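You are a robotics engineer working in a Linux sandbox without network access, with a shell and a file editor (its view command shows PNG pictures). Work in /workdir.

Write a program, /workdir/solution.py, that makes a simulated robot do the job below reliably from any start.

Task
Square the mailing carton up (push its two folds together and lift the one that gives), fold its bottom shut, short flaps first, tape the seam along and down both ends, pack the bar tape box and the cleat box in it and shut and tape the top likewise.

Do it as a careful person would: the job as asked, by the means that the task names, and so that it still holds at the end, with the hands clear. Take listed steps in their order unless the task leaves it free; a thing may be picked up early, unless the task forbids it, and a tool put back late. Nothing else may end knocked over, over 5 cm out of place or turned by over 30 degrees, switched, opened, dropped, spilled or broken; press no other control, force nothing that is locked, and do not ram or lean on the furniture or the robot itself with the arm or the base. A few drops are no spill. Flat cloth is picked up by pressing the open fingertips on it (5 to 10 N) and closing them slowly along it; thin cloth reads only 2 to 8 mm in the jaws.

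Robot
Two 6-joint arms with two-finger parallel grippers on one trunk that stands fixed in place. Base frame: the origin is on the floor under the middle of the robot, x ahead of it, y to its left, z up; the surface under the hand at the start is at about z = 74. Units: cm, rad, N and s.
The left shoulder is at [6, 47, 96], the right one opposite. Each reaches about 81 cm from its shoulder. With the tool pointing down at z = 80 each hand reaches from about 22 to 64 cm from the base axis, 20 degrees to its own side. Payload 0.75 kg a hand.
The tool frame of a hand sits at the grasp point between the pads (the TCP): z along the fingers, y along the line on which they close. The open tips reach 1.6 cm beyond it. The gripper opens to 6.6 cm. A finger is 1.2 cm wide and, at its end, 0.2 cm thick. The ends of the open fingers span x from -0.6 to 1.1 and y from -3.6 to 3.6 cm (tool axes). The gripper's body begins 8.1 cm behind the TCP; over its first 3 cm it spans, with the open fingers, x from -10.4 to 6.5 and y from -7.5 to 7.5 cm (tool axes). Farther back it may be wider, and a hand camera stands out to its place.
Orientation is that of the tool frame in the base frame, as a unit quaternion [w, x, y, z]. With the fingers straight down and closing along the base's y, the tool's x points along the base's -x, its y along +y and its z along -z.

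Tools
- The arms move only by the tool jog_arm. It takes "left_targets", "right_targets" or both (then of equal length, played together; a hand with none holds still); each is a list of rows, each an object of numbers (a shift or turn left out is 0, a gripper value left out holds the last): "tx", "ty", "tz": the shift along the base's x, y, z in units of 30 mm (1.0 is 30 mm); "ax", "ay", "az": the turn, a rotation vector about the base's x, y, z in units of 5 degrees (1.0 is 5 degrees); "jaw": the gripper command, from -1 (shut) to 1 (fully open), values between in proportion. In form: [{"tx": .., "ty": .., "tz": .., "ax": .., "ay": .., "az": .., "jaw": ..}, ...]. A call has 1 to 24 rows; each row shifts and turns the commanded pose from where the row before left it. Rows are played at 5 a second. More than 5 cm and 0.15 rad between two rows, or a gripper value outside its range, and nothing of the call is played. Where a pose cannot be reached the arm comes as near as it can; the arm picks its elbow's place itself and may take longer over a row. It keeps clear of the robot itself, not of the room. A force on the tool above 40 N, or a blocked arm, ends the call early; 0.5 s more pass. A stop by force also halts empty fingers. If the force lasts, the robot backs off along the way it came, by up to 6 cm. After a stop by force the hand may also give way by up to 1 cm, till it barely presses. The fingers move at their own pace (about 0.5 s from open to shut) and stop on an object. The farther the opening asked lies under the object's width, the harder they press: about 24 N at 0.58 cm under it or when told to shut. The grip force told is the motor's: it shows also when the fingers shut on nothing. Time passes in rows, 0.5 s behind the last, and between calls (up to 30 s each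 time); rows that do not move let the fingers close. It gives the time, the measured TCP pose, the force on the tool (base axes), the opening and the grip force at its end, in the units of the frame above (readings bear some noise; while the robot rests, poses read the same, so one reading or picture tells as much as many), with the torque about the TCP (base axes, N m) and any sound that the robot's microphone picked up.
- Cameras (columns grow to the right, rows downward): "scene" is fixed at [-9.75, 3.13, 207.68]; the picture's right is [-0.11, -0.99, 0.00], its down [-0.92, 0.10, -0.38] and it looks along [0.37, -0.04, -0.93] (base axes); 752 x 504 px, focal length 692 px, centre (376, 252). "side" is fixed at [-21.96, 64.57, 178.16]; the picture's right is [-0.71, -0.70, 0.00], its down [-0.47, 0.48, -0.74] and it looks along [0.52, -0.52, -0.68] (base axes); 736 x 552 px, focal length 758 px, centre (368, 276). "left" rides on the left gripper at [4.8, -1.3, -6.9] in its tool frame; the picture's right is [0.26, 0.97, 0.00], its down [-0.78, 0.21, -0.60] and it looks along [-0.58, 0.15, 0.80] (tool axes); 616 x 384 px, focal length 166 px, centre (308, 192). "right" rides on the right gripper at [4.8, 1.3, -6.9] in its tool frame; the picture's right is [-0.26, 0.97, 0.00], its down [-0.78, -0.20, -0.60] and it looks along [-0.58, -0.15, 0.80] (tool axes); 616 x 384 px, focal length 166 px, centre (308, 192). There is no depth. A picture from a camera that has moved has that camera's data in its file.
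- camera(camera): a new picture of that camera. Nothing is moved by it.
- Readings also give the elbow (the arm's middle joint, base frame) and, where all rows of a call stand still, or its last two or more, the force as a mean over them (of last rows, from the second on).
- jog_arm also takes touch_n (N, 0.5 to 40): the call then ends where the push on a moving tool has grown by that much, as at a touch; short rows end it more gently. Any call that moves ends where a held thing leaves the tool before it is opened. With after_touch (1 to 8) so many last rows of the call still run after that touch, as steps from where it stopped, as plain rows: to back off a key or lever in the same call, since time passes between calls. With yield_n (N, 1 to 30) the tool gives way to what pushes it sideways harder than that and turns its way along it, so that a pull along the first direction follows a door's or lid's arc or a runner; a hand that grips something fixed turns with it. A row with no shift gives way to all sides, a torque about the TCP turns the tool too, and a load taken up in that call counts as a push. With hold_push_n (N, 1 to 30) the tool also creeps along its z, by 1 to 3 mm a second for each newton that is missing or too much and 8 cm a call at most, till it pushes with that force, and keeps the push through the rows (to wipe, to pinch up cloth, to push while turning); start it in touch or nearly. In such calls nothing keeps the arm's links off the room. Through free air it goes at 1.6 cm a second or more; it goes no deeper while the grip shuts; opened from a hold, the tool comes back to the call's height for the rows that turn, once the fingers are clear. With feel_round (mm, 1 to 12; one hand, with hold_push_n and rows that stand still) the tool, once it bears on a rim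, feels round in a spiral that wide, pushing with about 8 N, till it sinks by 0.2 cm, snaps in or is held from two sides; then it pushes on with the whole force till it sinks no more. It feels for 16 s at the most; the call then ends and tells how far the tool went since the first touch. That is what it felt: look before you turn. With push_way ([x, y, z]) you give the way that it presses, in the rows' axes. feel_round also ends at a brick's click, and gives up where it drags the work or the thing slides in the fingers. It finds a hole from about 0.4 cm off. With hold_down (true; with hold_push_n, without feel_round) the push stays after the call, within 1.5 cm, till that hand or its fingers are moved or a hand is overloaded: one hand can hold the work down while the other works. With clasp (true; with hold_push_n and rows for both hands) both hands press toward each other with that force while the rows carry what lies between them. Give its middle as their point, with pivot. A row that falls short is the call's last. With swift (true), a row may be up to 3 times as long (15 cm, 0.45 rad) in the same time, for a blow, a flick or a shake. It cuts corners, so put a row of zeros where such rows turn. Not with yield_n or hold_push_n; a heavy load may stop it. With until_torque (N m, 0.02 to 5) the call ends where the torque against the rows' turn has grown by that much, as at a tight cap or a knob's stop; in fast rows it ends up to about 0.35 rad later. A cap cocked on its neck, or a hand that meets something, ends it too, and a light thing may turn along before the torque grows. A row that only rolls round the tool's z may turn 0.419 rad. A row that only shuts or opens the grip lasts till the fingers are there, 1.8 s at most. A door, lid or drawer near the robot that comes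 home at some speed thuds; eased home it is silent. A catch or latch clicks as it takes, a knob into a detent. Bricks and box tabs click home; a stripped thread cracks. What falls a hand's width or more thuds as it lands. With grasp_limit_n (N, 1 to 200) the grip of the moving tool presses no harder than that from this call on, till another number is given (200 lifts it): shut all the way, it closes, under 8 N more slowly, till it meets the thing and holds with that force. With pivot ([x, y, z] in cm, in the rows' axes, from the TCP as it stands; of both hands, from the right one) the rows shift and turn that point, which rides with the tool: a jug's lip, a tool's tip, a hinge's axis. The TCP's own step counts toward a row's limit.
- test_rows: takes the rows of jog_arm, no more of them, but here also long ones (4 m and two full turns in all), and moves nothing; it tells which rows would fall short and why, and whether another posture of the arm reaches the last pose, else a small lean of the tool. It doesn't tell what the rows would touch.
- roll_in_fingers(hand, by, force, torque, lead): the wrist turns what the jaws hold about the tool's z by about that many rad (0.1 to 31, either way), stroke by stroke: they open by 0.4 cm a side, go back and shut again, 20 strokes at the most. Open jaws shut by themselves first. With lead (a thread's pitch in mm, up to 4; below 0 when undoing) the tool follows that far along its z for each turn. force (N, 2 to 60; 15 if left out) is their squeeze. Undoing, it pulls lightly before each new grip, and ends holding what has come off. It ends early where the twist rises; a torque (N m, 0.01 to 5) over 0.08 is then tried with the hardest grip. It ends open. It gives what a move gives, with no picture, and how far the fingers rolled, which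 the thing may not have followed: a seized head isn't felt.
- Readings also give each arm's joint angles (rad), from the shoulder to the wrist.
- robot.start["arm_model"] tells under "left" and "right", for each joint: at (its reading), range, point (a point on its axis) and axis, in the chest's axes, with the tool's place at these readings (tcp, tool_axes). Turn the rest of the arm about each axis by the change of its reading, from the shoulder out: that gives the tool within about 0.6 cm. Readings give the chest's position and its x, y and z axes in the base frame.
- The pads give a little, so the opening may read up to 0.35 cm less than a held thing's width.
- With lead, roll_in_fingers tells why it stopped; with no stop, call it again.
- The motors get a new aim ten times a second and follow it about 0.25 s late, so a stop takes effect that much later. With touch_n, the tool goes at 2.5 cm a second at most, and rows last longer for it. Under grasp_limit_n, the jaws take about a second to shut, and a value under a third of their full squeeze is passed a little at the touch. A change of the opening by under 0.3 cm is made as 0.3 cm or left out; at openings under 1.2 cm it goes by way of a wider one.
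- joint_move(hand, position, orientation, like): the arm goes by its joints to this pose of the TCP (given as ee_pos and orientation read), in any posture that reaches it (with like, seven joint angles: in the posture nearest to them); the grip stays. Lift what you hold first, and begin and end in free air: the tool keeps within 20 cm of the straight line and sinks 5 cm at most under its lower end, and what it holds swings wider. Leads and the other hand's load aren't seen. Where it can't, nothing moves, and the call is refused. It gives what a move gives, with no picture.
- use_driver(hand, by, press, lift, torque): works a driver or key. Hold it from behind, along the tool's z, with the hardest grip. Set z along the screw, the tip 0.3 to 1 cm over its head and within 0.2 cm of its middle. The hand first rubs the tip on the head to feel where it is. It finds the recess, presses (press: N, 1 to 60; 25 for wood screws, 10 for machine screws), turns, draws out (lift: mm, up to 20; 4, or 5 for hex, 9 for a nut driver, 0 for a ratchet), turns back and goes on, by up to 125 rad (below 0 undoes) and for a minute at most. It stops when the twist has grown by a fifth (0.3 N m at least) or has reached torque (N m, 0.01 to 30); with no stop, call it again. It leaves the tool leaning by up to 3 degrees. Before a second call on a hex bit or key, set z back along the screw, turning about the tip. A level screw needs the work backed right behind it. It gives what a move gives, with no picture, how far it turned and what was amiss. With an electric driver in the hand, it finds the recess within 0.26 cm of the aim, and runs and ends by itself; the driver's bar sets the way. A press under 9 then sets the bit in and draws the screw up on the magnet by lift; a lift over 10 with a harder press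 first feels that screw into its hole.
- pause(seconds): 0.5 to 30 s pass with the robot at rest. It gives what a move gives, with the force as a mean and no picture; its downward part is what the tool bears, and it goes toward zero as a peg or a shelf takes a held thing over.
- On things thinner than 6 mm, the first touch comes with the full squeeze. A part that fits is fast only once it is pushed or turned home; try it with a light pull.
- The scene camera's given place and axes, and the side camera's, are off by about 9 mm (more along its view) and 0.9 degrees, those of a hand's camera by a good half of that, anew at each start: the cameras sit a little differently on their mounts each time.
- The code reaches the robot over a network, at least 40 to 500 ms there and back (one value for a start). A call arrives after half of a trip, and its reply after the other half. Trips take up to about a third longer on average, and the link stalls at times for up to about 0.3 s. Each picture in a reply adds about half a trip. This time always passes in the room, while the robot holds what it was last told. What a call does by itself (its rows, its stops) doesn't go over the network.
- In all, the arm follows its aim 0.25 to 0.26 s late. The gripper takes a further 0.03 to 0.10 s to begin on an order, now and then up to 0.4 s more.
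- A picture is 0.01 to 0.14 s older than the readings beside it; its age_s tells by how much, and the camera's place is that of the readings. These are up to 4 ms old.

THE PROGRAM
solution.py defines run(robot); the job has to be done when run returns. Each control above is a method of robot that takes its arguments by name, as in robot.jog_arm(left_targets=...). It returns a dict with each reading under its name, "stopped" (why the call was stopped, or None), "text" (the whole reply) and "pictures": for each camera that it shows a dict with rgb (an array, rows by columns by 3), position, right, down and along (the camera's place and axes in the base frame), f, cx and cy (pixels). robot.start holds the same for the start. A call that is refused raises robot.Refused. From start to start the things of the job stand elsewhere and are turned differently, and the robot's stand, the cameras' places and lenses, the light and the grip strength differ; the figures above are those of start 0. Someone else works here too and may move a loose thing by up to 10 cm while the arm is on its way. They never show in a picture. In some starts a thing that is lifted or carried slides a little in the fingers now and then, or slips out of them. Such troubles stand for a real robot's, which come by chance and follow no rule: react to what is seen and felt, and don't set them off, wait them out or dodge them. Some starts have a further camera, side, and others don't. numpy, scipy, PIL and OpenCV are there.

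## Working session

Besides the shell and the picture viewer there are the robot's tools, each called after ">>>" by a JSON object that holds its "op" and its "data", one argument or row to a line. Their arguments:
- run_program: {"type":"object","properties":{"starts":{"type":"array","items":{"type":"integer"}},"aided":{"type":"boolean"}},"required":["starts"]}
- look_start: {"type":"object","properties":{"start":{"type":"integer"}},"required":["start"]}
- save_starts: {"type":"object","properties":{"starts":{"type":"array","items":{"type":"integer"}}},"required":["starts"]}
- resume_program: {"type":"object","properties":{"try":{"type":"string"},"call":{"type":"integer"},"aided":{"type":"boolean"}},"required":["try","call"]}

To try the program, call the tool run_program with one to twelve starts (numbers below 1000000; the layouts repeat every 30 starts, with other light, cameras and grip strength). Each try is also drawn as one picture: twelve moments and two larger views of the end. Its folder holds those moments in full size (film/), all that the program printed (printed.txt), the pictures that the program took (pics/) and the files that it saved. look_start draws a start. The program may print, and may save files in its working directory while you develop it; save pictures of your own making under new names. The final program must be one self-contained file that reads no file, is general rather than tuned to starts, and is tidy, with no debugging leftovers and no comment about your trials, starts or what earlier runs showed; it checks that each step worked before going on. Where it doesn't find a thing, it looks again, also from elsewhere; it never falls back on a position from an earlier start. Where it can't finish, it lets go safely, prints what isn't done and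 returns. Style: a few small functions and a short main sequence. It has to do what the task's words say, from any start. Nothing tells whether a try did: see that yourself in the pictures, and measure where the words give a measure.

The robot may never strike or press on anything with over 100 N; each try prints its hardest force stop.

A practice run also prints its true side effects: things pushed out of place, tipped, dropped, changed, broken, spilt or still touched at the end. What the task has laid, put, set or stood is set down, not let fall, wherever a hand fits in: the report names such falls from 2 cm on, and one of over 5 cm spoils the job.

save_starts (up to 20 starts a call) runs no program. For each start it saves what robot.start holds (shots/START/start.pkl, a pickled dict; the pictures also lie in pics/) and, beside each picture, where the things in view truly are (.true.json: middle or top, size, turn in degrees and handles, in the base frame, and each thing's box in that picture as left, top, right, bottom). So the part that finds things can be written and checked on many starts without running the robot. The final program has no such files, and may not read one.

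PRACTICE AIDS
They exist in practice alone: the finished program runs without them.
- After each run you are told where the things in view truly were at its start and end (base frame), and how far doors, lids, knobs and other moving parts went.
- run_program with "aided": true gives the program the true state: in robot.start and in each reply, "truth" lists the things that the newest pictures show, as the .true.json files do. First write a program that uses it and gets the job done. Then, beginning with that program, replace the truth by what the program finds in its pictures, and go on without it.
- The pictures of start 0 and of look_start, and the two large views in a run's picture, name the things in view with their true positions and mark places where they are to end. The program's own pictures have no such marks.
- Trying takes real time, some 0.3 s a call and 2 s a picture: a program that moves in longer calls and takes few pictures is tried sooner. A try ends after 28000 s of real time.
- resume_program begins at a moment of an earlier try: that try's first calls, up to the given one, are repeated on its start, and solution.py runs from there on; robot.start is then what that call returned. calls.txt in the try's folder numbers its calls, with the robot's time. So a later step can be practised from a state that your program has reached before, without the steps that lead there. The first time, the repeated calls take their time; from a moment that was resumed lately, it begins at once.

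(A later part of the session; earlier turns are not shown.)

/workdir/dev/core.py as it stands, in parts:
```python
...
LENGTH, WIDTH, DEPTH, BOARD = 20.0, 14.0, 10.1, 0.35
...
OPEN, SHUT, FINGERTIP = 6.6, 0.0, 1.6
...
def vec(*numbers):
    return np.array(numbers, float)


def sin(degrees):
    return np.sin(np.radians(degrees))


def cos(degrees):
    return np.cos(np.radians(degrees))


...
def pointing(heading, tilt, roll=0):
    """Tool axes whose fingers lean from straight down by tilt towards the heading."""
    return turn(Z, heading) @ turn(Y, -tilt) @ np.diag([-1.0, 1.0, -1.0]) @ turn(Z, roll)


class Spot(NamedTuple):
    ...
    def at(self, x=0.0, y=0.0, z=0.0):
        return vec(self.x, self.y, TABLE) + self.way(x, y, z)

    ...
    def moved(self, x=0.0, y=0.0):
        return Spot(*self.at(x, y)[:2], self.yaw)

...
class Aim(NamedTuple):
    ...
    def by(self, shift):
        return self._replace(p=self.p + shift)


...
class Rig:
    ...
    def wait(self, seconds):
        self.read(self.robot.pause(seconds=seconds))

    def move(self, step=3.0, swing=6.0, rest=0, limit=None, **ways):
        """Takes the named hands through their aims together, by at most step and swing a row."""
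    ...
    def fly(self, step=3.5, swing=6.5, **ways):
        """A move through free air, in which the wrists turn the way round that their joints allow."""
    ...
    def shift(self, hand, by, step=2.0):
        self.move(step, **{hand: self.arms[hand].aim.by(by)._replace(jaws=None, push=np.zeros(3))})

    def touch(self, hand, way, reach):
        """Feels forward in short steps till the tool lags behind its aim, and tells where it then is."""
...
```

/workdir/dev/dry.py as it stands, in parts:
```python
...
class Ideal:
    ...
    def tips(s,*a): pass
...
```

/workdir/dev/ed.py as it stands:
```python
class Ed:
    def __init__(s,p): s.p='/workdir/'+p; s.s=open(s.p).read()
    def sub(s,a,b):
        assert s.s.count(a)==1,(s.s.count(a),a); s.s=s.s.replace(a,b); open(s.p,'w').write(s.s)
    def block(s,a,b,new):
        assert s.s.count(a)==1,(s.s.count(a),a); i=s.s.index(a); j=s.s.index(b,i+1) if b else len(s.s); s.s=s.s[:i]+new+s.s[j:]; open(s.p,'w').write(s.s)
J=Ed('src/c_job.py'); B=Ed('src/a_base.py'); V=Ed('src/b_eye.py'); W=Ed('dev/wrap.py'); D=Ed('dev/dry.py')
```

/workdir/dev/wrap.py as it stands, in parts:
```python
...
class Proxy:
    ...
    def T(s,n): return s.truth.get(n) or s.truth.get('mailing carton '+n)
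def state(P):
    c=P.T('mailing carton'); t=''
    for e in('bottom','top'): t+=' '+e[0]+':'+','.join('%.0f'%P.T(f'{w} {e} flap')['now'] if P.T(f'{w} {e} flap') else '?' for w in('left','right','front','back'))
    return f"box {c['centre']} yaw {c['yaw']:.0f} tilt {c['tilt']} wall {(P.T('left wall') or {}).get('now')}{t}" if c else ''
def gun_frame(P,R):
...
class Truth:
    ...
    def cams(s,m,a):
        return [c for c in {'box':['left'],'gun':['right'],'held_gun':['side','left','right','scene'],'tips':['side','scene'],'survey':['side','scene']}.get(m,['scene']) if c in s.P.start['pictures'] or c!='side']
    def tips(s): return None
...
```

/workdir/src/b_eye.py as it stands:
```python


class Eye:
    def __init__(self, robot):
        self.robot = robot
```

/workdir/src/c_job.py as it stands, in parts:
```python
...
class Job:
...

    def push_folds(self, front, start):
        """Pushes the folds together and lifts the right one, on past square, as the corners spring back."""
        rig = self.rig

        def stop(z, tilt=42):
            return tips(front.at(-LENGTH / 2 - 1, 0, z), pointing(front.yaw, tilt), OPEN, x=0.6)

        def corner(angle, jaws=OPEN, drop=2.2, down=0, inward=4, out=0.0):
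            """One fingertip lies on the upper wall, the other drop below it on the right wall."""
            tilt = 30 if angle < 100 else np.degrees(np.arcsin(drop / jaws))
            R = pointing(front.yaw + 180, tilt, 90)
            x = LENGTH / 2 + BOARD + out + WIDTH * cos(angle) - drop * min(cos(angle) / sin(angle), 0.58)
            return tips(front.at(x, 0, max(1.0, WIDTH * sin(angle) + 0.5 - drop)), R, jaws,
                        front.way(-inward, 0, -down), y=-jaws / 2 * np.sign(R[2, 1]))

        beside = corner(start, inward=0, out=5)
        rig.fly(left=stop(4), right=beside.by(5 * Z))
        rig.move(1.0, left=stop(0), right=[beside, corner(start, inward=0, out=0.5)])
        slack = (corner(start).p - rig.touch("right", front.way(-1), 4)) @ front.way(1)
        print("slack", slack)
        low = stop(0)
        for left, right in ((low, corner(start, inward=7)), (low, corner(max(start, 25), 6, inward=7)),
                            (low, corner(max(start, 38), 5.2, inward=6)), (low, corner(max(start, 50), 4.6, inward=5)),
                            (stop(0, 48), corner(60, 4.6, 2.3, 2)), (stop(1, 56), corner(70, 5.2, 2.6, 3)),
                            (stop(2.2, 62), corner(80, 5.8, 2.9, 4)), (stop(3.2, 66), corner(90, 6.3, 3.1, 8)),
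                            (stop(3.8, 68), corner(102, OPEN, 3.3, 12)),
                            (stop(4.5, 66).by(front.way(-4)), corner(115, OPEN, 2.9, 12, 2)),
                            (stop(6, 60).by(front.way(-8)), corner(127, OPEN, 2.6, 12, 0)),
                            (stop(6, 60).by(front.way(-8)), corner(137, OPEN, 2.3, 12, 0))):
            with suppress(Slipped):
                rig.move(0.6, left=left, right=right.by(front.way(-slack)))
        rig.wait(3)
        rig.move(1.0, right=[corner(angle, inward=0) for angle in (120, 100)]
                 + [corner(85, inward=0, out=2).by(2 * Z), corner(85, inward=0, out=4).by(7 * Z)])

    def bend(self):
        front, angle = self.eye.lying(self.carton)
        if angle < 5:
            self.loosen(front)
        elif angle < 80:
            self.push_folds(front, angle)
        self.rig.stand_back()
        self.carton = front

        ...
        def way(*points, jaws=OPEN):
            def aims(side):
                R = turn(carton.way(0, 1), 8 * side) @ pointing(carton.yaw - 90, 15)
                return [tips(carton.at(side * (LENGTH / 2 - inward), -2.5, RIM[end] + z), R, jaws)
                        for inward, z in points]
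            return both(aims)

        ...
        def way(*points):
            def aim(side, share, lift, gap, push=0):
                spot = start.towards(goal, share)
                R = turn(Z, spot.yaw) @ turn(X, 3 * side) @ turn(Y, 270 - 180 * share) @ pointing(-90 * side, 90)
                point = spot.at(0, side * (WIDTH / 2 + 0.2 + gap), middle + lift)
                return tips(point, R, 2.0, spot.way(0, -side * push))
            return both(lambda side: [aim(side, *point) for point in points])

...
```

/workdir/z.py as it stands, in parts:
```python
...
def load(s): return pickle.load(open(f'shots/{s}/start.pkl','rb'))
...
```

```bash
cd /workdir && dev/w runs/088_start5 | head -14; dev/w runs/087_start5 runs/086_start5 | cut -c1-230 | head -60; python3 - <<'E'
import pickle
for n in (82,84,86,88,90,92,94,96,98):
    t=pickle.load(open(f'/workdir/runs/088_start5/w{n:03d}.pk','rb'))['truth']
    print(n,[(k[15:],v['centre'],v.get('tilt')) for k,v in t.items() if 'wall' in k or k=='mailing carton'])
E
```

```text
--- runs/088_start5
 | == push 76 t 115.5 real 0 |  see 77 lying ((45.7, -2.0, -95.0), 12.3) box [45.7, -2.0, 74.2] yaw -95 tilt 0 wall 12.3
#79 push_folds:482 L [47 9.6 76.4] d[0.2 -0 0.8] F[-12 9 12] w6.48 R [43.5 -29.5 77 ] d[0.2 0 0.1] F[2 0 3] w6.59 |  box [45.7, -2.0, 74.2] yaw -95 tilt 0 wall 12.3
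#81 push_folds:483 R [43.7 -26.2 76.8] d[0.1 -0.2 -0.1] F[-6 -5 2] w6.59 |  box [45.7, -2.0, 74.2] yaw -95 tilt 0 wall 12.0
#83 push_folds:483 R [43.5 -25.9 76.8] d[-0.1 0.1 -0.1] F[-8 -9 3] w6.59 |  box [45.7, -2.0, 74.2] yaw -95 tilt 0 wall 12.1
#85 push_folds:483 R [43.8 -25.3 78.4] d[0.1 -0.4 -0.3] F[-2 -9 -3] w6.59 |  box [45.7, -2.0, 74.2] yaw -95 tilt 0 wall 18.5
#87 push_folds:483 R [44.4 -23.8 81.4] d[0.5 -0.9 -0.2] F[-3 -12 0] w6.59 |  box [45.7, -2.0, 74.2] yaw -95 tilt 0 wall 31.9
#89 push_folds:483 R [44.9 -21.5 84.2] d[0.8 -1.1 0.3] F[-5 -15 6] w6.59 |  box [45.7, -2.0, 74.2] yaw -95 tilt 0 wall 46.3
#91 push_folds:484 L [46.8 9.9 77.8] d[-0 -0.2 -0.1] F[3 1 2] w6.59 R [44.8 -12.8 86.5] d[0.1 0.4 -0.3] F[-8 -8 2] w6.59 |  box [45.7, -2.0, 74.2] yaw -95 tilt 0 wall 93.0
#93 push_folds:486 R [45.4 -10.3 86.2] d[0.4 -0.1 -0.1] F[-10 -13 4] w6.59 |  box [45.7, -2.0, 74.2] yaw -95 tilt 0 wall 67.7
#95 push_folds:486 R [46.2 -9.9 85.3] d[1.1 -1 -0.1] F[-8 -16 6] w6.59 |  box [45.7, -2.0, 74.2] yaw -95 tilt 0 wall 71.5
#97 push_folds:486 R [47.1 -9.4 83.8] d[1.9 -2.2 -0.3] F[-11 -24 7] w6.59 |  box [45.7, -2.0, 74.2] yaw -95 tilt 0 wall 77.4
#100 push_folds:488 R [45.4 -11.2 84.7] d[0.4 -0.3 -0.7] F[9 8 -1] w6.59 |  box [45.7, -2.0, 74.2] yaw -95 tilt 0 wall 73.6
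#102 push_folds:488 R [44.8 -16 85.8] d[0.3 -0.1 -0.7] F[9 6 -3] w6.59 |  box [45.7, -2.0, 74.2] yaw -95 tilt 0 wall 58.2
--- runs/087_start5
 | == bend 86 t 143.9 real 0 |  see 87 lying ((46.6, -2.7, -97.0), 64.1) box [46.6, -2.7, 74.2] yaw -97 tilt 0 wall 64.1
#89 overbend:500 L [48.3 9.8 76.5] d[0.1 -0 0.3] F[-10 8 7] w6.55 |  box [46.6, -2.7, 74.2] yaw -97 tilt 0 wall 64.1
#91 overbend:500 L [48.5 3.5 76.5] d[1.2 0.7 0.3] F[-9 11 7] w6.59 |  box [46.6, -2.7, 74.2] yaw -97 tilt 0 wall 58.7
#93 overbend:501 R [41.9 -20.8 88.7] d[0.1 0 0.1] F[1 1 3] w3.28 |  box [46.6, -2.7, 74.2] yaw -97 tilt 0 wall 58.5
#95 overbend:501 R [41.3 -19.9 88.2] d[-0.6 0.9 -0.4] F[0 -2 5] w3.28 |  box [46.6, -2.7, 74.2] yaw -97 tilt 0 wall 56.8
#97 overbend:502 L [47.3 2.6 77.8] d[-0 -0.3 -0.1] F[1 -2 3] w6.59 R [41.9 -15.2 88.9] d[-0.6 0.5 -1 ] F[-9 -7 -0] w3.28 |  box [46.6, -2.7, 74.2] yaw -97 tilt 0 wall 55.1
#99 overbend:504 L [49.3 14.7 84.6] d[0.5 -0.1 -0.2] F[10 -4 -6] w6.59 |  box [46.6, -2.7, 74.2] yaw -97 tilt 0 wall 55.1
#101 overbend:505 R [42.4 -12.7 88.6] d[-0.5 0.1 -1.2] F[-8 -8 -1] w3.28 |  box [46.6, -2.7, 74.2] yaw -97 tilt 0 wall 55.1
#103 overbend:505 R [43.1 -10.3 87.9] d[-0.1 -0.3 -1.2] F[-7 -9 -0] w3.28 |  box [46.6, -2.7, 74.2] yaw -97 tilt 0 wall 55.1
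#105 overbend:505 R [43.4 -7.8 86.7] d[-0.1 -0.4 -1.1] F[-9 -10 0] w3.28 |  box [46.6, -2.7, 74.2] yaw -97 tilt 0 wall 47.8
#107 overbend:505 R [43.8 -5.4 84.8] d[-0 -0.4 -1 ] F[-10 -12 1] w3.28 |  box [46.6, -2.7, 74.2] yaw -97 tilt 0 wall 37.5
#110 overbend:507 R [43.4 -7.8 87.5] d[-0 0 -0.5] F[10 11 -1] w3.28 |  box [46.6, -2.7, 74.2] yaw -97 tilt 0 wall 42.2
#112 overbend:507 R [43 -11.2 89.5] d[0 0 -0.5] F[9 10 -0] w3.28 |  box [46.6, -2.7, 74.2] yaw -97 tilt 0 wall 42.2
#114 overbend:507 R [42.8 -13.4 92.7] d[0 0.2 -0.2] F[8 9 -1] w3.28 |  box [46.6, -2.7, 74.2] yaw -97 tilt 0 wall 42.2 | == square 116 t 176.9 real 46 |  see 117 lying ((46.6, -2.7, -97.0), 42.2) box [46.6, -2.7, 74.2] yaw -97 til
--- runs/086_start5
 | == loosen 40 t 68.4 real 0 |  see 41 lying ((44.5, -1.9, -91.0), 2.0) box [44.5, -1.9, 74.2] yaw -91 tilt 0 wall 2.0 | == push 76 t 115.5 real 55 |  see 77 lying ((45.7, -2.0, -95.0), 12.3) box [45.7, -2.0, 74.2] yaw -95 tilt 0
82 [('left wall', [46.1, 1.3, 76.0], None), ('back wall', [44.5, -15.5, 77.5], None)]
84 [('left wall', [46.4, 1.5, 76.0], None), ('back wall', [44.5, -15.3, 77.5], None)]
86 [('left wall', [46.6, 1.9, 76.8], None), ('back wall', [44.8, -14.7, 79.0], None)]
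88 [('left wall', [46.9, 2.8, 78.2], None), ('back wall', [45.3, -13.1, 82.0], None)]
90 [('left wall', [47.3, 4.2, 79.6], None), ('back wall', [45.8, -10.7, 84.7], None)]
92 [('left wall', [47.5, 7.9, 81.3], None), ('right wall', [45.2, -12.3, 81.6], None), ('back wall', [46.4, -1.8, 88.6], None)]
94 [('left wall', [47.7, 8.6, 81.2], None), ('right wall', [45.8, -8.9, 91.4], None), ('back wall', [46.9, 0.9, 93.4], None)]
96 [('left wall', [48.4, 9.6, 81.2], None), ('right wall', [46.6, -8.4, 90.5], None), ('back wall', [47.6, 1.7, 92.9], None)]
98 [('left wall', [49.6, 10.8, 81.2], None), ('right wall', [47.6, -7.9, 88.9], None), ('back wall', [48.7, 2.7, 92.1], None)]
```

```bash
cd /workdir && PYTHONPATH=dev python3 - <<'E'
from ed import *
J.block('    def push_folds(self','    def bend(self','''    def push_folds(self, front, start):
        """Pushes the folds together and lifts the right one, on past square, as the corners spring back."""
        rig = self.rig

        def place(angle):
            return front.moved(np.interp(angle, (55, 95), (0, 6)))

        def stop(angle, push=3):
            """The left fingers at the foot of the left wall; they duck as it leans over them."""
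            z, tilt = (np.interp(angle, (55, 68, 104), values) for values in ((0, 1, 3.8), (42, 52, 68)))
            return tips(place(angle).at(z * cos(angle) / sin(angle) - LENGTH / 2 - 1, 0, z),
                        pointing(front.yaw, tilt), OPEN, front.way(push), x=0.6)

        def fold(angle, push=5, out=0.0):
            """The right fingers on the right fold; they lean so that they push towards the left one."""
            tilt = np.interp(angle, (55, 68, 104, 130), (12, 6, -20, -10))
            drop = np.interp(angle, (104, 140), (2.7, 2.4))
            x = LENGTH / 2 + out + WIDTH * cos(angle) - drop * np.tan(np.radians(min(tilt, 90 - angle)))
            return tips(place(angle).at(x, 0, max(1.5, WIDTH * sin(angle) - drop)),
                        pointing(front.yaw + 180, tilt), OPEN, front.way(-push), x=-0.6)

        angles = np.linspace(start, 140, 12)
        rig.fly(left=stop(start, 0).by(4 * Z), right=fold(start, 0, 3.5).by(5 * Z))
        rig.move(1.0, left=stop(start, 0), right=[fold(start, 0, 3.5), fold(start, 0)])
        rig.move(0.7, left=[stop(angle) for angle in angles], right=[fold(angle) for angle in angles])
        rig.wait(3)
        rig.move(1.0, right=[fold(angle, 0, 1) for angle in (120, 100, 80)] + [fold(80, 0, 5), fold(80, 0, 5).by(7 * Z)])
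        rig.shift("left", front.way(-5, 0, 4))

''')
W.sub('''    return f"box {c['centre']} yaw''','''    zs=' z:'+','.join('%.1f'%(P.T(w+' wall')['centre'][2]-74) if f'mailing carton {w} wall' in P.fresh else '-' for w in('left','back','right'))
    t=zs+t
    return f"box {c['centre']} yaw''')
E
dev/prep from=086:push to=stand watch=push_folds split=push_folds;  python3 dev/dry.py 5 9 2>&1 | tail -8
```

```text
resume 086_start5 call 76
5 dry done 216 calls 2301 rows
9 warn ('tape:676', 'left') [36.33 -9.07 78.94] [ 1.06  0.83  1.39  0.33  0.16 -0.36] 0.0 0.0
9 dry done 222 calls 2424 rows
```

>>> {"op": "resume_program", "data": {
  "try": "086_start5",
  "call": 76,
  "aided": true
}}

```text
start 5: the program ran to its end; ended at 161 s after 46 calls; force stops 0; side effects: none; picture: runs/091_start5/film.png
truly, at the start (base frame, cm): mailing carton middle [48.1, -11.1, 74.2], turned -92.0 degrees; bar tape box middle [52.0, 12.0, 76.5], turned -90.0 degrees; mailing carton inside top [43.6, -11.0, 81.3], turned -92.0 degrees; cleat box middle [43.2, 13.7, 75.5], turned -81.0 degrees; mailing carton left bottom flap middle [40.0, -7.8, 74.8], turned to 0.0 degrees (shut 90.0, open 0.0); mailing carton front bottom flap middle [39.5, -10.8, 74.2], turned to 0.0 degrees (shut 90.0, open 0.0); mailing carton back bottom flap middle [38.9, -24.8, 75.1], turned to 0.0 degrees (shut 90.0, open 0.0); mailing carton left wall middle [48.2, -8.1, 74.8], turned to 2.0 degrees (shut 90.0, open 0.0); mailing carton back wall middle [47.5, -25.1, 75.1], turned to 178.0 degrees (shut 90.0, open 0.0); mailing carton left top flap middle [56.5, -8.5, 74.8], turned to 0.0 degrees (shut 90.0, open 0.0); mailing carton front top flap middle [56.7, -11.5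, 74.2], turned to 0.0 degrees (shut 90.0, open 0.0); mailing carton back top flap middle [56.1, -25.5, 75.1], turned to 0.0 degrees (shut 90.0, open 0.0)
truly, at the end (base frame, cm): mailing carton middle [46.0, -5.9, 74.2], turned -96.0 degrees; bar tape box middle [51.7, 26.8, 76.5], turned -91.0 degrees; mailing carton inside top [41.6, -5.5, 81.3], turned -96.0 degrees; cleat box middle [35.4, 27.1, 75.5], turned -91.0 degrees; mailing carton right bottom flap middle [36.7, -15.2, 81.3], turned to 1.2 degrees (shut 90.0, open 0.0); red tape gun middle [44.8, -57.0, 76.9], turned 21.0 degrees; mailing carton right wall middle [44.9, -16.1, 81.4], turned to 89.5 degrees (shut 90.0, open 0.0); mailing carton back bottom flap middle [37.4, -5.1, 88.6], turned to -1.1 degrees (shut 90.0, open 0.0); mailing carton right top flap middle [53.1, -17.0, 81.3], turned to -0.0 degrees (shut 90.0, open 0.0); mailing carton back wall middle [46.0, -6.0, 88.5], turned to 90.5 degrees (shut 90.0, open 0.0); mailing carton left bottom flap middle [38.9, 5.0, 81.4], turned to 0.8 degrees (shut 90.0, open 0.0); mailing carton back top flap middle [54.6, -7.0, 88.5], turned to 0.0 degrees (shut 90.0, open 0.0)
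truly, parts that move: mailing carton left bottom flap turns from 90 (shut) to 0 (open) degrees: 0 at the start, 0 to 1.1 on the way, 0.8 at the end; mailing carton front bottom flap turns from 90 (shut) to 0 (open) degrees: 0 at the start, -0.2 to 0.2 on the way, 0.2 at the end; mailing carton back bottom flap turns from 90 (shut) to 0 (open) degrees: 0 at the start, -1.3 to 0 on the way, -1.1 at the end; mailing carton left wall turns from 90 (shut) to 0 (open) degrees: 2 at the start, 2 to 135 on the way, 89.5 at the end; mailing carton back wall turns from 90 (shut) to 0 (open) degrees: 178 at the start, 45 to 178 on the way, 90.5 at the end; mailing carton left top flap turns from 90 (shut) to 0 (open) degrees: 0 at the start, 0 to 0 on the way, 0 at the end; mailing carton front top flap turns from 90 (shut) to 0 (open) degrees: 0 at the start, 0 to 0.7 on the way, 0.6 at the end; mailing carton back top flap turns from 90 (shut) to 0 (open) degrees: 0 at the start, 0 to 0 on the way, 0 at the end
```

```bash
cd /workdir && dev/w | sed 's/box \[[^]]*\]//; s/ w6[.0-9]*//g'
```

```text
--- /workdir/runs/091_start5
 | == push 76 t 115.5 real 0 |  see 77 lying ((45.7, -2.0, -95.0), 12.3)  yaw -95 tilt 0 wall 12.3 z:-,3.5,1.7
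#79 push_folds:491 L [46.9 9.5 76.4] d[0.2 -0.1 0.8] F[-10 7 11] R [43.7 -26.2 76.7] d[0.1 -0.3 -0.2] F[-7 -5 2] |   yaw -95 tilt 0 wall 12.0 z:2.0,3.5,1.6
#81 push_folds:492 L [47 9.4 76.4] d[0.3 -0.1 0.8] F[-9 10 12] R [43.7 -26.2 76.7] d[0.1 -0.3 -0.2] F[-6 -10 2] |   yaw -96 tilt 0 wall 12.1 z:2.0,3.5,1.6
#83 push_folds:492 L [47.3 9.6 76.4] d[0.6 0 0.8] F[-6 10 10] R [43.6 -25.5 78 ] d[-0 -0.5 -0.4] F[-4 -10 -3] |   yaw -96 tilt 0 wall 17.6 z:2.7,4.8,2.3
#85 push_folds:492 L [47.4 9.7 76.4] d[0.7 0.1 0.8] F[-7 10 10] R [44 -24.5 80.4] d[0.1 -0.9 -0.4] F[-4 -11 -1] |   yaw -96 tilt 0 wall 28.2 z:3.8,7.2,3.5
#87 push_folds:492 L [47.6 9.8 76.4] d[0.9 0.3 0.8] F[-6 11 9] R [44.4 -22.9 83 ] d[0.4 -1.1 -0 ] F[-6 -14 3] |   yaw -96 tilt 0 wall 40.5 z:5.1,9.6,4.8
#89 push_folds:492 L [47.8 10 76.4] d[1.2 1.1 0.5] F[-7 16 13] R [44.7 -20.7 85.1] d[0.6 -0.6 0.4] F[-7 -14 7] |   yaw -96 tilt 0 wall 52.7 z:6.0,11.7,5.8
#91 push_folds:492 L [48.2 9.2 76.4] d[1.7 2.1 -0.2] F[-4 14 6] R [44.9 -19.8 86.5] d[0.8 -0.3 0.4] F[-6 -12 9] |   yaw -96 tilt 0 wall 62.1 z:6.6,12.9,6.5
#93 push_folds:492 L [48.6 8 77.6] d[2.2 2.3 0.2] F[-6 18 9] R [45.1 -19 87.4] d[0.8 -0.4 0.6] F[-8 -14 10] |   yaw -96 tilt 0 wall 69.6 z:7.0,13.7,6.9
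#95 push_folds:492 L [48.6 7.1 77.9] d[2.3 2.6 -0.3] F[-7 20 8] R [45.4 -18 88.2] d[1 -0.3 1.2] F[-6 -14 16] |   yaw -96 tilt 0 wall 79.1 z:7.3,14.3,7.2
#97 push_folds:492 L [47 5.8 78.7] d[0.6 0.5 -0.2] F[3 0 1] R [44.6 -14.3 86.8] d[0 1 0.2] F[-2 -4 2] |   yaw -96 tilt 0 wall 114.4 z:6.6,13.3,6.9
#99 push_folds:492 L [46.1 5.8 78.3] d[-0.3 -0.3 -0.7] F[9 -3 -8] R [44.4 -12.2 85.2] d[-0.3 1 -0.4] F[-6 -8 2] |   yaw -96 tilt 0 wall 124.7 z:6.0,12.1,6.2
#101 push_folds:492 L [46 6.9 78.1] d[-0.5 -0.3 -0.9] F[9 -4 -9] R [44.4 -10.5 83.9] d[-0.4 1 -0.2] F[-2 -5 4] |   yaw -96 tilt 0 wall 135.0 z:5.2,10.5,5.4
#103 push_folds:492 L [46.3 8.4 78.2] d[-0.3 -0.4 -0.7] F[9 -4 -9] R [44.7 -9.6 82 ] d[-0.2 0.8 -0.3] F[-10 -12 3] |   yaw -96 tilt 7 wall 135.0 z:8.4,12.9,6.0
#106 push_folds:494 R [45 -13.9 84.5] d[0.4 -0.2 -0.8] F[10 10 -1] |   yaw -96 tilt 0 wall 111.3 z:6.8,13.6,7.0
#108 push_folds:494 R [44.7 -17.5 86.2] d[0.4 -0 -0.6] F[10 10 -2] |   yaw -96 tilt 0 wall 94.5 z:7.3,14.5,7.4
#110 push_folds:494 R [44.6 -19.8 86.3] d[0.5 -0.1 -0.4] F[9 7 -2] |   yaw -96 tilt 0 wall 89.5 z:7.4,14.5,7.4
#112 push_folds:494 R [44.3 -23.7 86.4] d[0.5 0 -0.4] F[8 6 -2] |   yaw -96 tilt 0 wall 89.5 z:7.4,14.5,7.4
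#114 push_folds:494 R [44.3 -23.8 93.2] d[0.5 -0.1 -0.5] F[-0 0 -5] |   yaw -96 tilt 0 wall 89.5 z:7.4,14.5,7.4
#116 push_folds:495 L [47.5 13.8 82.7] d[0.4 0.1 -0.3] F[7 -3 -6] |   yaw -96 tilt 0 wall 89.5 z:7.4,14.5,7.4 | == bend 119 t 158.4 real 73 |  see 120 lying ((46.0, -5.9, -96.0), 89.5) box [46.0, -5.9, 74.2] yaw -96 tilt 0 wall 89.5 z:-,14.5,7.4 | == square 121 t 160.8 real 76 |  see 122 lying ((46.0, -5.9, -96.0), 89.5) box [46.0, -5.9, 74.2] yaw -96 tilt 0 wall 89.5 z:-,14.5,7.4 | end 122 real 77
```

```bash
cd /workdir && PYTHONPATH=dev python3 - <<'E'
from ed import *
J.block('    def push_folds(self','    def bend(self','''    def push_folds(self, front, start):
        """Pushes the folds together and lifts the right one, on past square, as the corners spring back."""
        rig, found, front = self.rig, front, front._replace(y=min(front.y - 1, -7))

        def stop(angle, push=4):
            """The left fingers at the foot of the left wall; they duck as it leans over them."""
            z, tilt = (np.interp(angle, (55, 68, 104), values) for values in ((0, 1, 3.8), (42, 52, 68)))
            return tips(front.at(z * cos(angle) / sin(angle) - LENGTH / 2 - 0.3, 0, z),
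                        pointing(front.yaw, tilt), OPEN, front.way(push), x=0.6)

        def fold(angle, push=4, out=0.0):
            """The right fingers with their sides on the right fold, leaning as the right wall does."""
            tilt = np.interp(angle, (55, 70, 100, 130), (12, 8, -17, -8))
            drop = np.interp(angle, (30, 60, 100, 135), (2.5, 2.0, 2.0, 2.3))
            x = LENGTH / 2 + 0.2 + out + WIDTH * cos(angle) - drop * np.tan(np.radians(min(tilt, 90 - angle)))
            return tips(front.at(x, 0, max(1.5, WIDTH * sin(angle) - drop)),
                        pointing(front.yaw + 180, tilt), OPEN, front.way(-push), x=-0.6)

        behind = stop(start, 0).by(vec(0, found.y - front.y + 2, 0))
        rig.fly(left=[behind.by(6 * Z), behind.by(1.8 * Z)], right=fold(start, 0, 3).by(9 * Z))
        table = (rig.touch("left", -Z, 3.5) - behind.p) * Z
        rig.fly(0.8, left=behind.by(table + 0.8 * Z))
        rig.move(0.7, left=[behind.by(table + 0.1 * Z), stop(start, 1).by(table + 0.1 * Z)])
        rig.move(1.0, right=[fold(start, 0, 3), fold(start, 0)])
        angles = np.linspace(start, 137, 12)
        rig.move(0.7, left=[stop(angle).by(table - 0.2 * Z) for angle in angles], right=[fold(angle) for angle in angles])
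        rig.wait(3)
        rig.move(1.0, right=[fold(angle, 0, 1) for angle in (120, 100, 80)] + [fold(80, 0, 5), fold(80, 0, 5).by(7 * Z)])
        rig.shift("left", front.way(-5, 0, 4))

''')
E
dev/prep from=086:push to=stand watch=push_folds split=push_folds;  python3 dev/dry.py 5 20 2>&1 | tail -8
```

```text
resume 086_start5 call 76
5 dry done 218 calls 2329 rows
20 dry done 224 calls 2455 rows
```

>>> {"op": "resume_program", "data": {
  "try": "086_start5",
  "call": 76,
  "aided": true
}}

```text
start 5: the program ran to its end; ended at 224 s after 123 calls; force stops 0; side effects: none; picture: runs/092_start5/film.png
truly, at the start (base frame, cm): mailing carton middle [48.1, -11.1, 74.2], turned -92.0 degrees; bar tape box middle [52.0, 12.0, 76.5], turned -90.0 degrees; mailing carton inside top [43.6, -11.0, 81.3], turned -92.0 degrees; cleat box middle [43.2, 13.7, 75.5], turned -81.0 degrees; mailing carton left bottom flap middle [40.0, -7.8, 74.8], turned to 0.0 degrees (shut 90.0, open 0.0); mailing carton front bottom flap middle [39.5, -10.8, 74.2], turned to 0.0 degrees (shut 90.0, open 0.0); mailing carton back bottom flap middle [38.9, -24.8, 75.1], turned to 0.0 degrees (shut 90.0, open 0.0); mailing carton left wall middle [48.2, -8.1, 74.8], turned to 2.0 degrees (shut 90.0, open 0.0); mailing carton back wall middle [47.5, -25.1, 75.1], turned to 178.0 degrees (shut 90.0, open 0.0); mailing carton left top flap middle [56.5, -8.5, 74.8], turned to 0.0 degrees (shut 90.0, open 0.0); mailing carton front top flap middle [56.7, -11.5, 74.2], turned to 0.0 degrees (shut 90.0, open 0.0); mailing carton back top flap middle [56.1, -25.5, 75.1], turned to 0.0 degrees (shut 90.0, open 0.0)
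truly, at the end (base frame, cm): mailing carton middle [44.1, -6.2, 74.2], turned -96.0 degrees; bar tape box middle [51.7, 26.8, 76.5], turned -91.0 degrees; mailing carton inside top [39.7, -5.8, 81.3], turned -96.0 degrees; cleat box middle [35.4, 27.1, 75.5], turned -91.0 degrees; mailing carton right bottom flap middle [35.0, -15.2, 81.3], turned to 1.2 degrees (shut 90.0, open 0.0); mailing carton right wall middle [43.1, -16.1, 81.4], turned to 92.0 degrees (shut 90.0, open 0.0); red tape gun middle [44.8, -57.0, 76.9], turned 21.0 degrees; mailing carton right top flap middle [51.4, -16.9, 81.4], turned to 0.0 degrees (shut 90.0, open 0.0); mailing carton back bottom flap middle [35.6, -4.9, 88.6], turned to -1.0 degrees (shut 90.0, open 0.0); mailing carton back wall middle [44.2, -5.7, 88.5], turned to 88.0 degrees (shut 90.0, open 0.0); mailing carton left bottom flap middle [36.9, 4.9, 81.4], turned to 0.8 degrees (shut 90.0, open 0.0); mailing carton back top flap middle [52.7, -6.6, 88.5], turned to 0.0 degrees (shut 90.0, open 0.0); mailing carton left wall middle [45.1, 4.2, 81.4], turned to 92.0 degrees (shut 90.0, open 0.0)
truly, parts that move: mailing carton left bottom flap turns from 90 (shut) to 0 (open) degrees: 0 at the start, 0 to 1.1 on the way, 0.8 at the end; mailing carton front bottom flap turns from 90 (shut) to 0 (open) degrees: 0 at the start, -0.2 to 0 on the way, 0 at the end; mailing carton back bottom flap turns from 90 (shut) to 0 (open) degrees: 0 at the start, -1.3 to 0 on the way, -1 at the end; mailing carton left wall turns from 90 (shut) to 0 (open) degrees: 2 at the start, 2 to 135 on the way, 92 at the end; mailing carton back wall turns from 90 (shut) to 0 (open) degrees: 178 at the start, 45 to 178 on the way, 88 at the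 end; mailing carton left top flap turns from 90 (shut) to 0 (open) degrees: 0 at the start, 0 to 0 on the way, 0 at the end; mailing carton front top flap turns from 90 (shut) to 0 (open) degrees: 0 at the start, 0 to 0.7 on the way, 0.7 at the end; mailing carton back top flap turns from 90 (shut) to 0 (open) degrees: 0 at the start, 0 to 0 on the way, 0 at the end
```

```bash
cd /workdir && dev/w | sed 's/box \[[^]]*\]//; s/ w6[.0-9]*//g'
```

```text
--- /workdir/runs/092_start5
 | == push 76 t 115.5 real 0 |  see 77 lying ((45.7, -2.0, -95.0), 12.3)  yaw -95 tilt 0 wall 12.3 z:-,3.5,1.7
#79 push_folds:488 L [46.1 11 76.5] d[0.1 -0.1 0.2] F[-8 5 5] |   yaw -95 tilt 0 wall 12.3 z:2.1,3.5,1.7
#81 push_folds:488 L [46.1 11 76.5] d[0 -0 0.3] F[-9 6 9] |   yaw -95 tilt 0 wall 12.3 z:2.1,3.5,1.7
#83 push_folds:488 L [46.2 11 76.5] d[0.1 -0 0.6] F[-11 7 11] |   yaw -95 tilt 0 wall 12.3 z:2.1,3.5,1.7
#86 push_folds:490 L [46.6 11 76.6] d[-0 0.1 -0 ] F[-2 1 -1] |   yaw -95 tilt 0 wall 12.3 z:2.1,3.5,1.7
#88 push_folds:490 L [46.8 4 77 ] d[0.2 0.1 0.5] F[-9 8 3] |   yaw -96 tilt 0 wall 12.1 z:2.0,3.5,1.7
#90 push_folds:491 R [43.3 -34.1 77.1] d[0 0.1 0.1] F[2 1 3] |   yaw -96 tilt 0 wall 12.1 z:2.0,3.5,1.7
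#92 push_folds:491 R [43.5 -31.3 76.9] d[-0.1 -0.1 -0.1] F[-7 -2 1] |   yaw -96 tilt 0 wall 12.1 z:2.0,3.5,1.7
#94 push_folds:493 L [46.8 3.7 77.1] d[0.2 -0.2 0.8] F[-6 9 6] R [43.5 -31 76.9] d[-0.1 0.1 -0 ] F[-5 -7 3] |   yaw -96 tilt 0 wall 12.0 z:2.0,3.5,1.6
#96 push_folds:493 L [46.9 3.8 77.1] d[0.2 -0.1 0.8] F[-9 11 7] R [43.5 -30.7 78.3] d[-0.1 -0.4 -0.2] F[-3 -8 -4] |   yaw -96 tilt 0 wall 18.1 z:2.7,4.9,2.4
#98 push_folds:493 L [47 3.9 77.1] d[0.4 -0 0.8] F[-5 10 6] R [43.7 -29.6 80.7] d[-0 -0.6 -0.3] F[-3 -9 -3] |   yaw -96 tilt 0 wall 28.7 z:3.9,7.3,3.6
#100 push_folds:493 L [47.2 4 77.1] d[0.5 0.1 0.8] F[-5 10 7] R [44.1 -28 83.2] d[0.2 -0.7 -0.2] F[-4 -10 -1] |   yaw -96 tilt 0 wall 40.4 z:5.0,9.6,4.8
#102 push_folds:493 L [47.4 4.3 77.2] d[0.7 0.5 0.7] F[3 6 8] R [44.5 -25.8 85.3] d[0.4 -0.7 0.1] F[-4 -10 2] |   yaw -96 tilt 0 wall 52.8 z:6.0,11.7,5.8
#104 push_folds:493 L [47.5 4.7 77.4] d[0.9 1 0.2] F[3 7 5] R [44.8 -22.9 87.1] d[0.5 -0.2 0.5] F[-8 -12 10] |   yaw -96 tilt 0 wall 66.5 z:6.9,13.4,6.7
#106 push_folds:493 L [47.9 4.9 78.5] d[1.2 1 0.5] F[3 7 4] R [45.1 -20.1 88.2] d[0.5 -0 0.8] F[-7 -11 12] |   yaw -96 tilt 0 wall 78.4 z:7.3,14.3,7.2
#108 push_folds:493 L [47.6 5.2 79.1] d[0.9 0.7 0.3] F[2 4 3] R [44.8 -16.8 87.8] d[0.1 0.6 0.1] F[-7 -9 2] |   yaw -97 tilt 0 wall 98.7 z:7.3,14.4,7.3
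#110 push_folds:493 L [46.6 4.9 79.9] d[-0.2 -0.4 0.3] F[0 1 2] R [44.8 -14.2 86.9] d[-0.2 0.5 -0.4] F[-10 -12 1] |   yaw -96 tilt 2 wall 118.0 z:6.4,13.0,7.2
#112 push_folds:493 L [46.4 5.8 79.5] d[-0.4 -0.4 -0.1] F[8 -2 -7] R [45 -11.8 85.9] d[-0.2 0.8 -0.4] F[-10 -12 2] |   yaw -95 tilt 2 wall 128.5 z:6.7,12.2,6.1
#114 push_folds:493 L [46.6 6.8 79.3] d[-0.4 -0.5 -0.3] F[10 -3 -9] R [45.3 -10.2 84.6] d[-0.1 0.7 -0.3] F[-4 -8 4] |   yaw -95 tilt 7 wall 135.0 z:8.1,12.7,6.0
#116 push_folds:493 L [46.8 8.2 79.4] d[-0.3 -0.4 -0.2] F[9 -2 -9] R [45.3 -9.4 82.7] d[-0.2 0.4 -0.2] F[-11 -14 4] |   yaw -94 tilt 13 wall 135.0 z:10.5,14.5,6.4
#119 push_folds:495 R [45.5 -12.8 84.8] d[0.3 -0.1 -0.9] F[11 10 -1] |   yaw -95 tilt 13 wall 118.2 z:11.7,16.4,7.2
#121 push_folds:495 R [45.2 -16.5 86.9] d[0.3 -0.1 -0.6] F[11 9 -2] |   yaw -95 tilt 13 wall 98.9 z:12.0,16.8,7.4
#123 push_folds:495 R [44.7 -21.2 87 ] d[0.2 -0 -0.4] F[8 7 -2] |   yaw -95 tilt 14 wall 81.8 z:11.6,15.9,6.8
#125 push_folds:495 R [44.4 -25.1 87.2] d[0.2 0 -0.2] F[9 6 -1] |   yaw -95 tilt 14 wall 81.8 z:11.7,15.9,6.8
#127 push_folds:495 R [44.4 -25.1 93.9] d[0.3 0.1 -0.5] F[-0 1 -4] |   yaw -95 tilt 14 wall 81.7 z:11.7,15.9,6.8
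#129 push_folds:496 L [48 13.7 83.8] d[0.5 0.1 0.2] F[8 -2 -6] |   yaw -95 tilt 0 wall 79.8 z:7.3,14.3,7.2 | == bend 132 t 170.2 real 96 |  see 133 lying ((45.2, -2.5, -95.0), 79.8) box [45.2, -2.5, 74.2] yaw -95 tilt 0 wall 79.8 z:7.3,14.3,7.2
#135 push_folds:488 L [45.5 10.5 77.9] d[0.1 -0.1 0 ] F[-7 4 5] |   yaw -95 tilt 0 wall 79.8 z:7.3,14.3,7.2
#137 push_folds:488 L [45.5 10.5 77.6] d[-0 0 0.1] F[-6 4 5] |   yaw -95 tilt 0 wall 79.8 z:7.3,14.3,7.2
#139 push_folds:488 L [45.5 10.5 77.4] d[-0 0 0.1] F[-4 2 4] |   yaw -95 tilt 0 wall 79.8 z:7.3,14.3,7.2
#141 push_folds:488 L [45.4 10.6 77 ] d[-0.1 0 0.1] F[-7 4 5] |   yaw -95 tilt 0 wall 79.8 z:7.3,14.3,7.2
#143 push_folds:488 L [45.4 10.6 76.7] d[-0.1 0.1 0.1] F[-6 4 5] |   yaw -95 tilt 0 wall 79.8 z:7.3,14.3,7.2
#145 push_folds:488 L [45.4 10.6 76.4] d[-0.1 0 0 ] F[-7 4 5] |   yaw -95 tilt 0 wall 79.8 z:7.3,14.3,7.2
#147 push_folds:488 L [45.4 10.5 76.3] d[-0.1 0 0.2] F[-8 4 7] |   yaw -95 tilt 0 wall 79.8 z:7.3,14.3,7.2
#149 push_folds:488 L [45.6 10.5 76.3] d[0.1 -0.1 0.5] F[-10 6 12] |   yaw -95 tilt 0 wall 79.8 z:7.3,14.3,7.2
#152 push_folds:490 L [46.3 10.4 76.8] d[0.1 -0.1 0.4] F[-7 3 4] |   yaw -95 tilt 0 wall 79.8 z:7.3,14.3,7.2
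#154 push_folds:490 L [46.2 3.9 76.8] d[0.1 -0 0.4] F[-8 6 4] |   yaw -97 tilt 0 wall 79.2 z:7.3,14.3,7.2
#156 push_folds:491 R [43.8 -23.2 87.6] d[0 0 0.2] F[2 1 4] |   yaw -97 tilt 0 wall 79.2 z:7.3,14.3,7.2
#158 push_folds:491 R [44 -20.3 87.5] d[-0.1 -0.1 0.1] F[-7 -6 0] |   yaw -97 tilt 0 wall 85.7 z:7.4,14.5,7.3
#160 push_folds:493 L [45.6 3.2 76.6] d[-0.5 -0.8 0.5] F[-8 6 5] R [43.5 -19.1 87.5] d[-0.6 1.2 0.1] F[-2 -3 -0] |   yaw -97 tilt 0 wall 94.4 z:7.3,14.5,7.4
#162 push_folds:493 L [45.6 3.2 77 ] d[-0.6 -0.9 0.6] F[2 -2 2] R [43.4 -17.9 87.6] d[-0.7 1.1 0.1] F[-8 -6 -0] |   yaw -97 tilt 0 wall 99.7 z:7.2,14.3,7.3
#164 push_folds:493 L [45.7 3.5 77.4] d[-0.5 -0.9 0.6] F[2 -0 3] R [43.5 -16.7 87.6] d[-0.8 1 -0.1] F[-8 -9 0] |   yaw -97 tilt 0 wall 104.4 z:7.1,14.1,7.2
#166 push_folds:493 L [45.6 3.9 77.6] d[-0.6 -0.9 0.5] F[0 -0 3] R [43.6 -15.4 87.5] d[-0.7 1.1 -0.1] F[-8 -9 0] |   yaw -96 tilt 0 wall 109.2 z:6.9,13.8,7.2
#168 push_folds:493 L [45.8 4.3 78.1] d[-0.5 -0.8 0.6] F[2 -1 2] R [43.7 -14.4 87.4] d[-0.7 0.9 -0.1] F[-10 -10 -1] |   yaw -97 tilt 1 wall 113.3 z:6.7,13.5,7.2
#170 push_folds:493 L [45.8 4.8 78.2] d[-0.5 -0.8 0.5] F[1 0 2] R [43.8 -13.1 87 ] d[-0.7 1 -0.1] F[-9 -11 -1] |   yaw -97 tilt 2 wall 118.6 z:6.3,12.9,7.2
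#172 push_folds:493 L [45.8 5.3 78 ] d[-0.5 -0.7 0.3] F[6 -3 -5] R [44 -12.2 86.7] d[-0.7 1 -0 ] F[-10 -12 1] |   yaw -96 tilt 2 wall 121.4 z:6.2,12.6,6.9
#174 push_folds:493 L [45.7 5.5 77.8] d[-0.6 -0.8 0.1] F[8 -5 -7] R [44 -11.3 86.1] d[-0.7 1 -0 ] F[-9 -11 1] |   yaw -96 tilt 0 wall 126.2 z:5.9,11.8,6.1
#176 push_folds:493 L [45.8 6 77.8] d[-0.6 -0.8 0 ] F[9 -4 -8] R [44.2 -10.4 85.5] d[-0.6 1.1 0.1] F[-5 -6 2] |   yaw -96 tilt 0 wall 131.3 z:5.5,11.1,5.7
#178 push_folds:493 L [45.9 6.6 77.7] d[-0.5 -0.7 -0.1] F[9 -5 -9] R [44.2 -9.8 84.7] d[-0.7 1.1 0 ] F[-4 -7 2] |   yaw -96 tilt 0 wall 135.0 z:5.2,10.4,5.4
#180 push_folds:493 L [46.1 7.5 77.4] d[-0.4 -0.4 -0.3] F[9 -4 -10] R [44.3 -9.3 84.1] d[-0.6 1 0.3] F[-2 -5 4] |   yaw -95 tilt 0 wall 135.0 z:5.2,10.4,5.4
#182 push_folds:493 L [46.2 8.1 77.5] d[-0.4 -0.4 -0.2] F[6 -2 -9] R [44.3 -9.2 82.9] d[-0.6 0.6 0 ] F[-10 -13 3] |   yaw -95 tilt 4 wall 135.0 z:6.7,11.6,5.7
#185 push_folds:495 R [44.5 -13 85.2] d[-0.2 -0.2 -0.4] F[2 3 -2] |   yaw -96 tilt 0 wall 113.7 z:6.7,13.4,6.8
#187 push_folds:495 R [44.3 -16.3 87.1] d[-0.1 0.1 -0.4] F[10 10 -1] |   yaw -96 tilt 0 wall 97.5 z:7.3,14.4,7.3
#189 push_folds:495 R [43.9 -21.1 87.4] d[-0 0 -0] F[8 7 -1] |   yaw -96 tilt 0 wall 92.0 z:7.4,14.5,7.4
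#191 push_folds:495 R [43.5 -25.1 87.5] d[-0.1 0.1 0.1] F[9 5 -2] |   yaw -96 tilt 0 wall 92.0 z:7.4,14.5,7.4
#193 push_folds:495 R [43.5 -25 94.3] d[-0.1 0.1 -0.1] F[-2 -0 -5] |   yaw -96 tilt 0 wall 92.0 z:7.4,14.5,7.4
#195 push_folds:496 L [47.4 13.7 81.9] d[0.5 0.2 0.2] F[8 -3 -7] |   yaw -96 tilt 0 wall 92.0 z:7.4,14.5,7.4 | == square 198 t 224.2 real 186 |  see 199 lying ((44.1, -6.2, -96.0), 92.0) box [44.1, -6.2, 74.2] yaw -96 tilt 0 wall 92.0 z:7.4,14.5,7.4 | end 199 real 186
```

```bash
cd /workdir && PYTHONPATH=dev python3 - <<'E'
from ed import *
J.sub('''            z, tilt = (np.interp(angle, (55, 68, 104), values) for values in ((0, 1, 3.8), (42, 52, 68)))
''','''            z, tilt = np.interp(angle, (80, 104), (0, 2.3)), np.interp(angle, (55, 104), (42, 67))
''')
J.sub('np.linspace(start, 137, 12)','np.linspace(start, 133, 12)')
J.sub('behind.by(1.8 * Z)], right=fold','behind.by(2.5 * Z)], right=fold')
J.sub('''table = (rig.touch("left", -Z, 3.5) - behind.p) * Z''','''table = (rig.touch("left", -Z, 4) - behind.p) * Z''')
J.sub('''        rig.move(1.0, right=[fold(angle, 0, 1) for angle in (120, 100, 80)] + [fold(80, 0, 5), fold(80, 0, 5).by(7 * Z)])
        rig.shift("left", front.way(-5, 0, 4))
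''','''        rig.move(1.0, left=[stop(110, 0).by(table + front.way(-out, 0, up)) for out, up in ((1, 0), (3, 0), (5, 1), (6, 4))],
                 right=[fold(120, 0, 1), fold(100, 0, 1), fold(80, 0, 1), fold(80, 0, 5), fold(80, 0, 5).by(7 * Z)])
''')
W.sub("'held_gun':['side','left','right','scene']","'held_gun':['right','scene']")
E
dev/prep inspect=both;  python3 dev/dry.py 5 9 13 20 2>&1 | tail -8
```

```text
5 dry done 217 calls 2320 rows
9 warn ('tape:677', 'left') [36.33 -9.07 78.94] [ 1.06  0.83  1.39  0.33  0.16 -0.36] 0.0 0.0
9 dry done 223 calls 2443 rows
13 dry done 223 calls 2461 rows
20 dry done 223 calls 2446 rows
```

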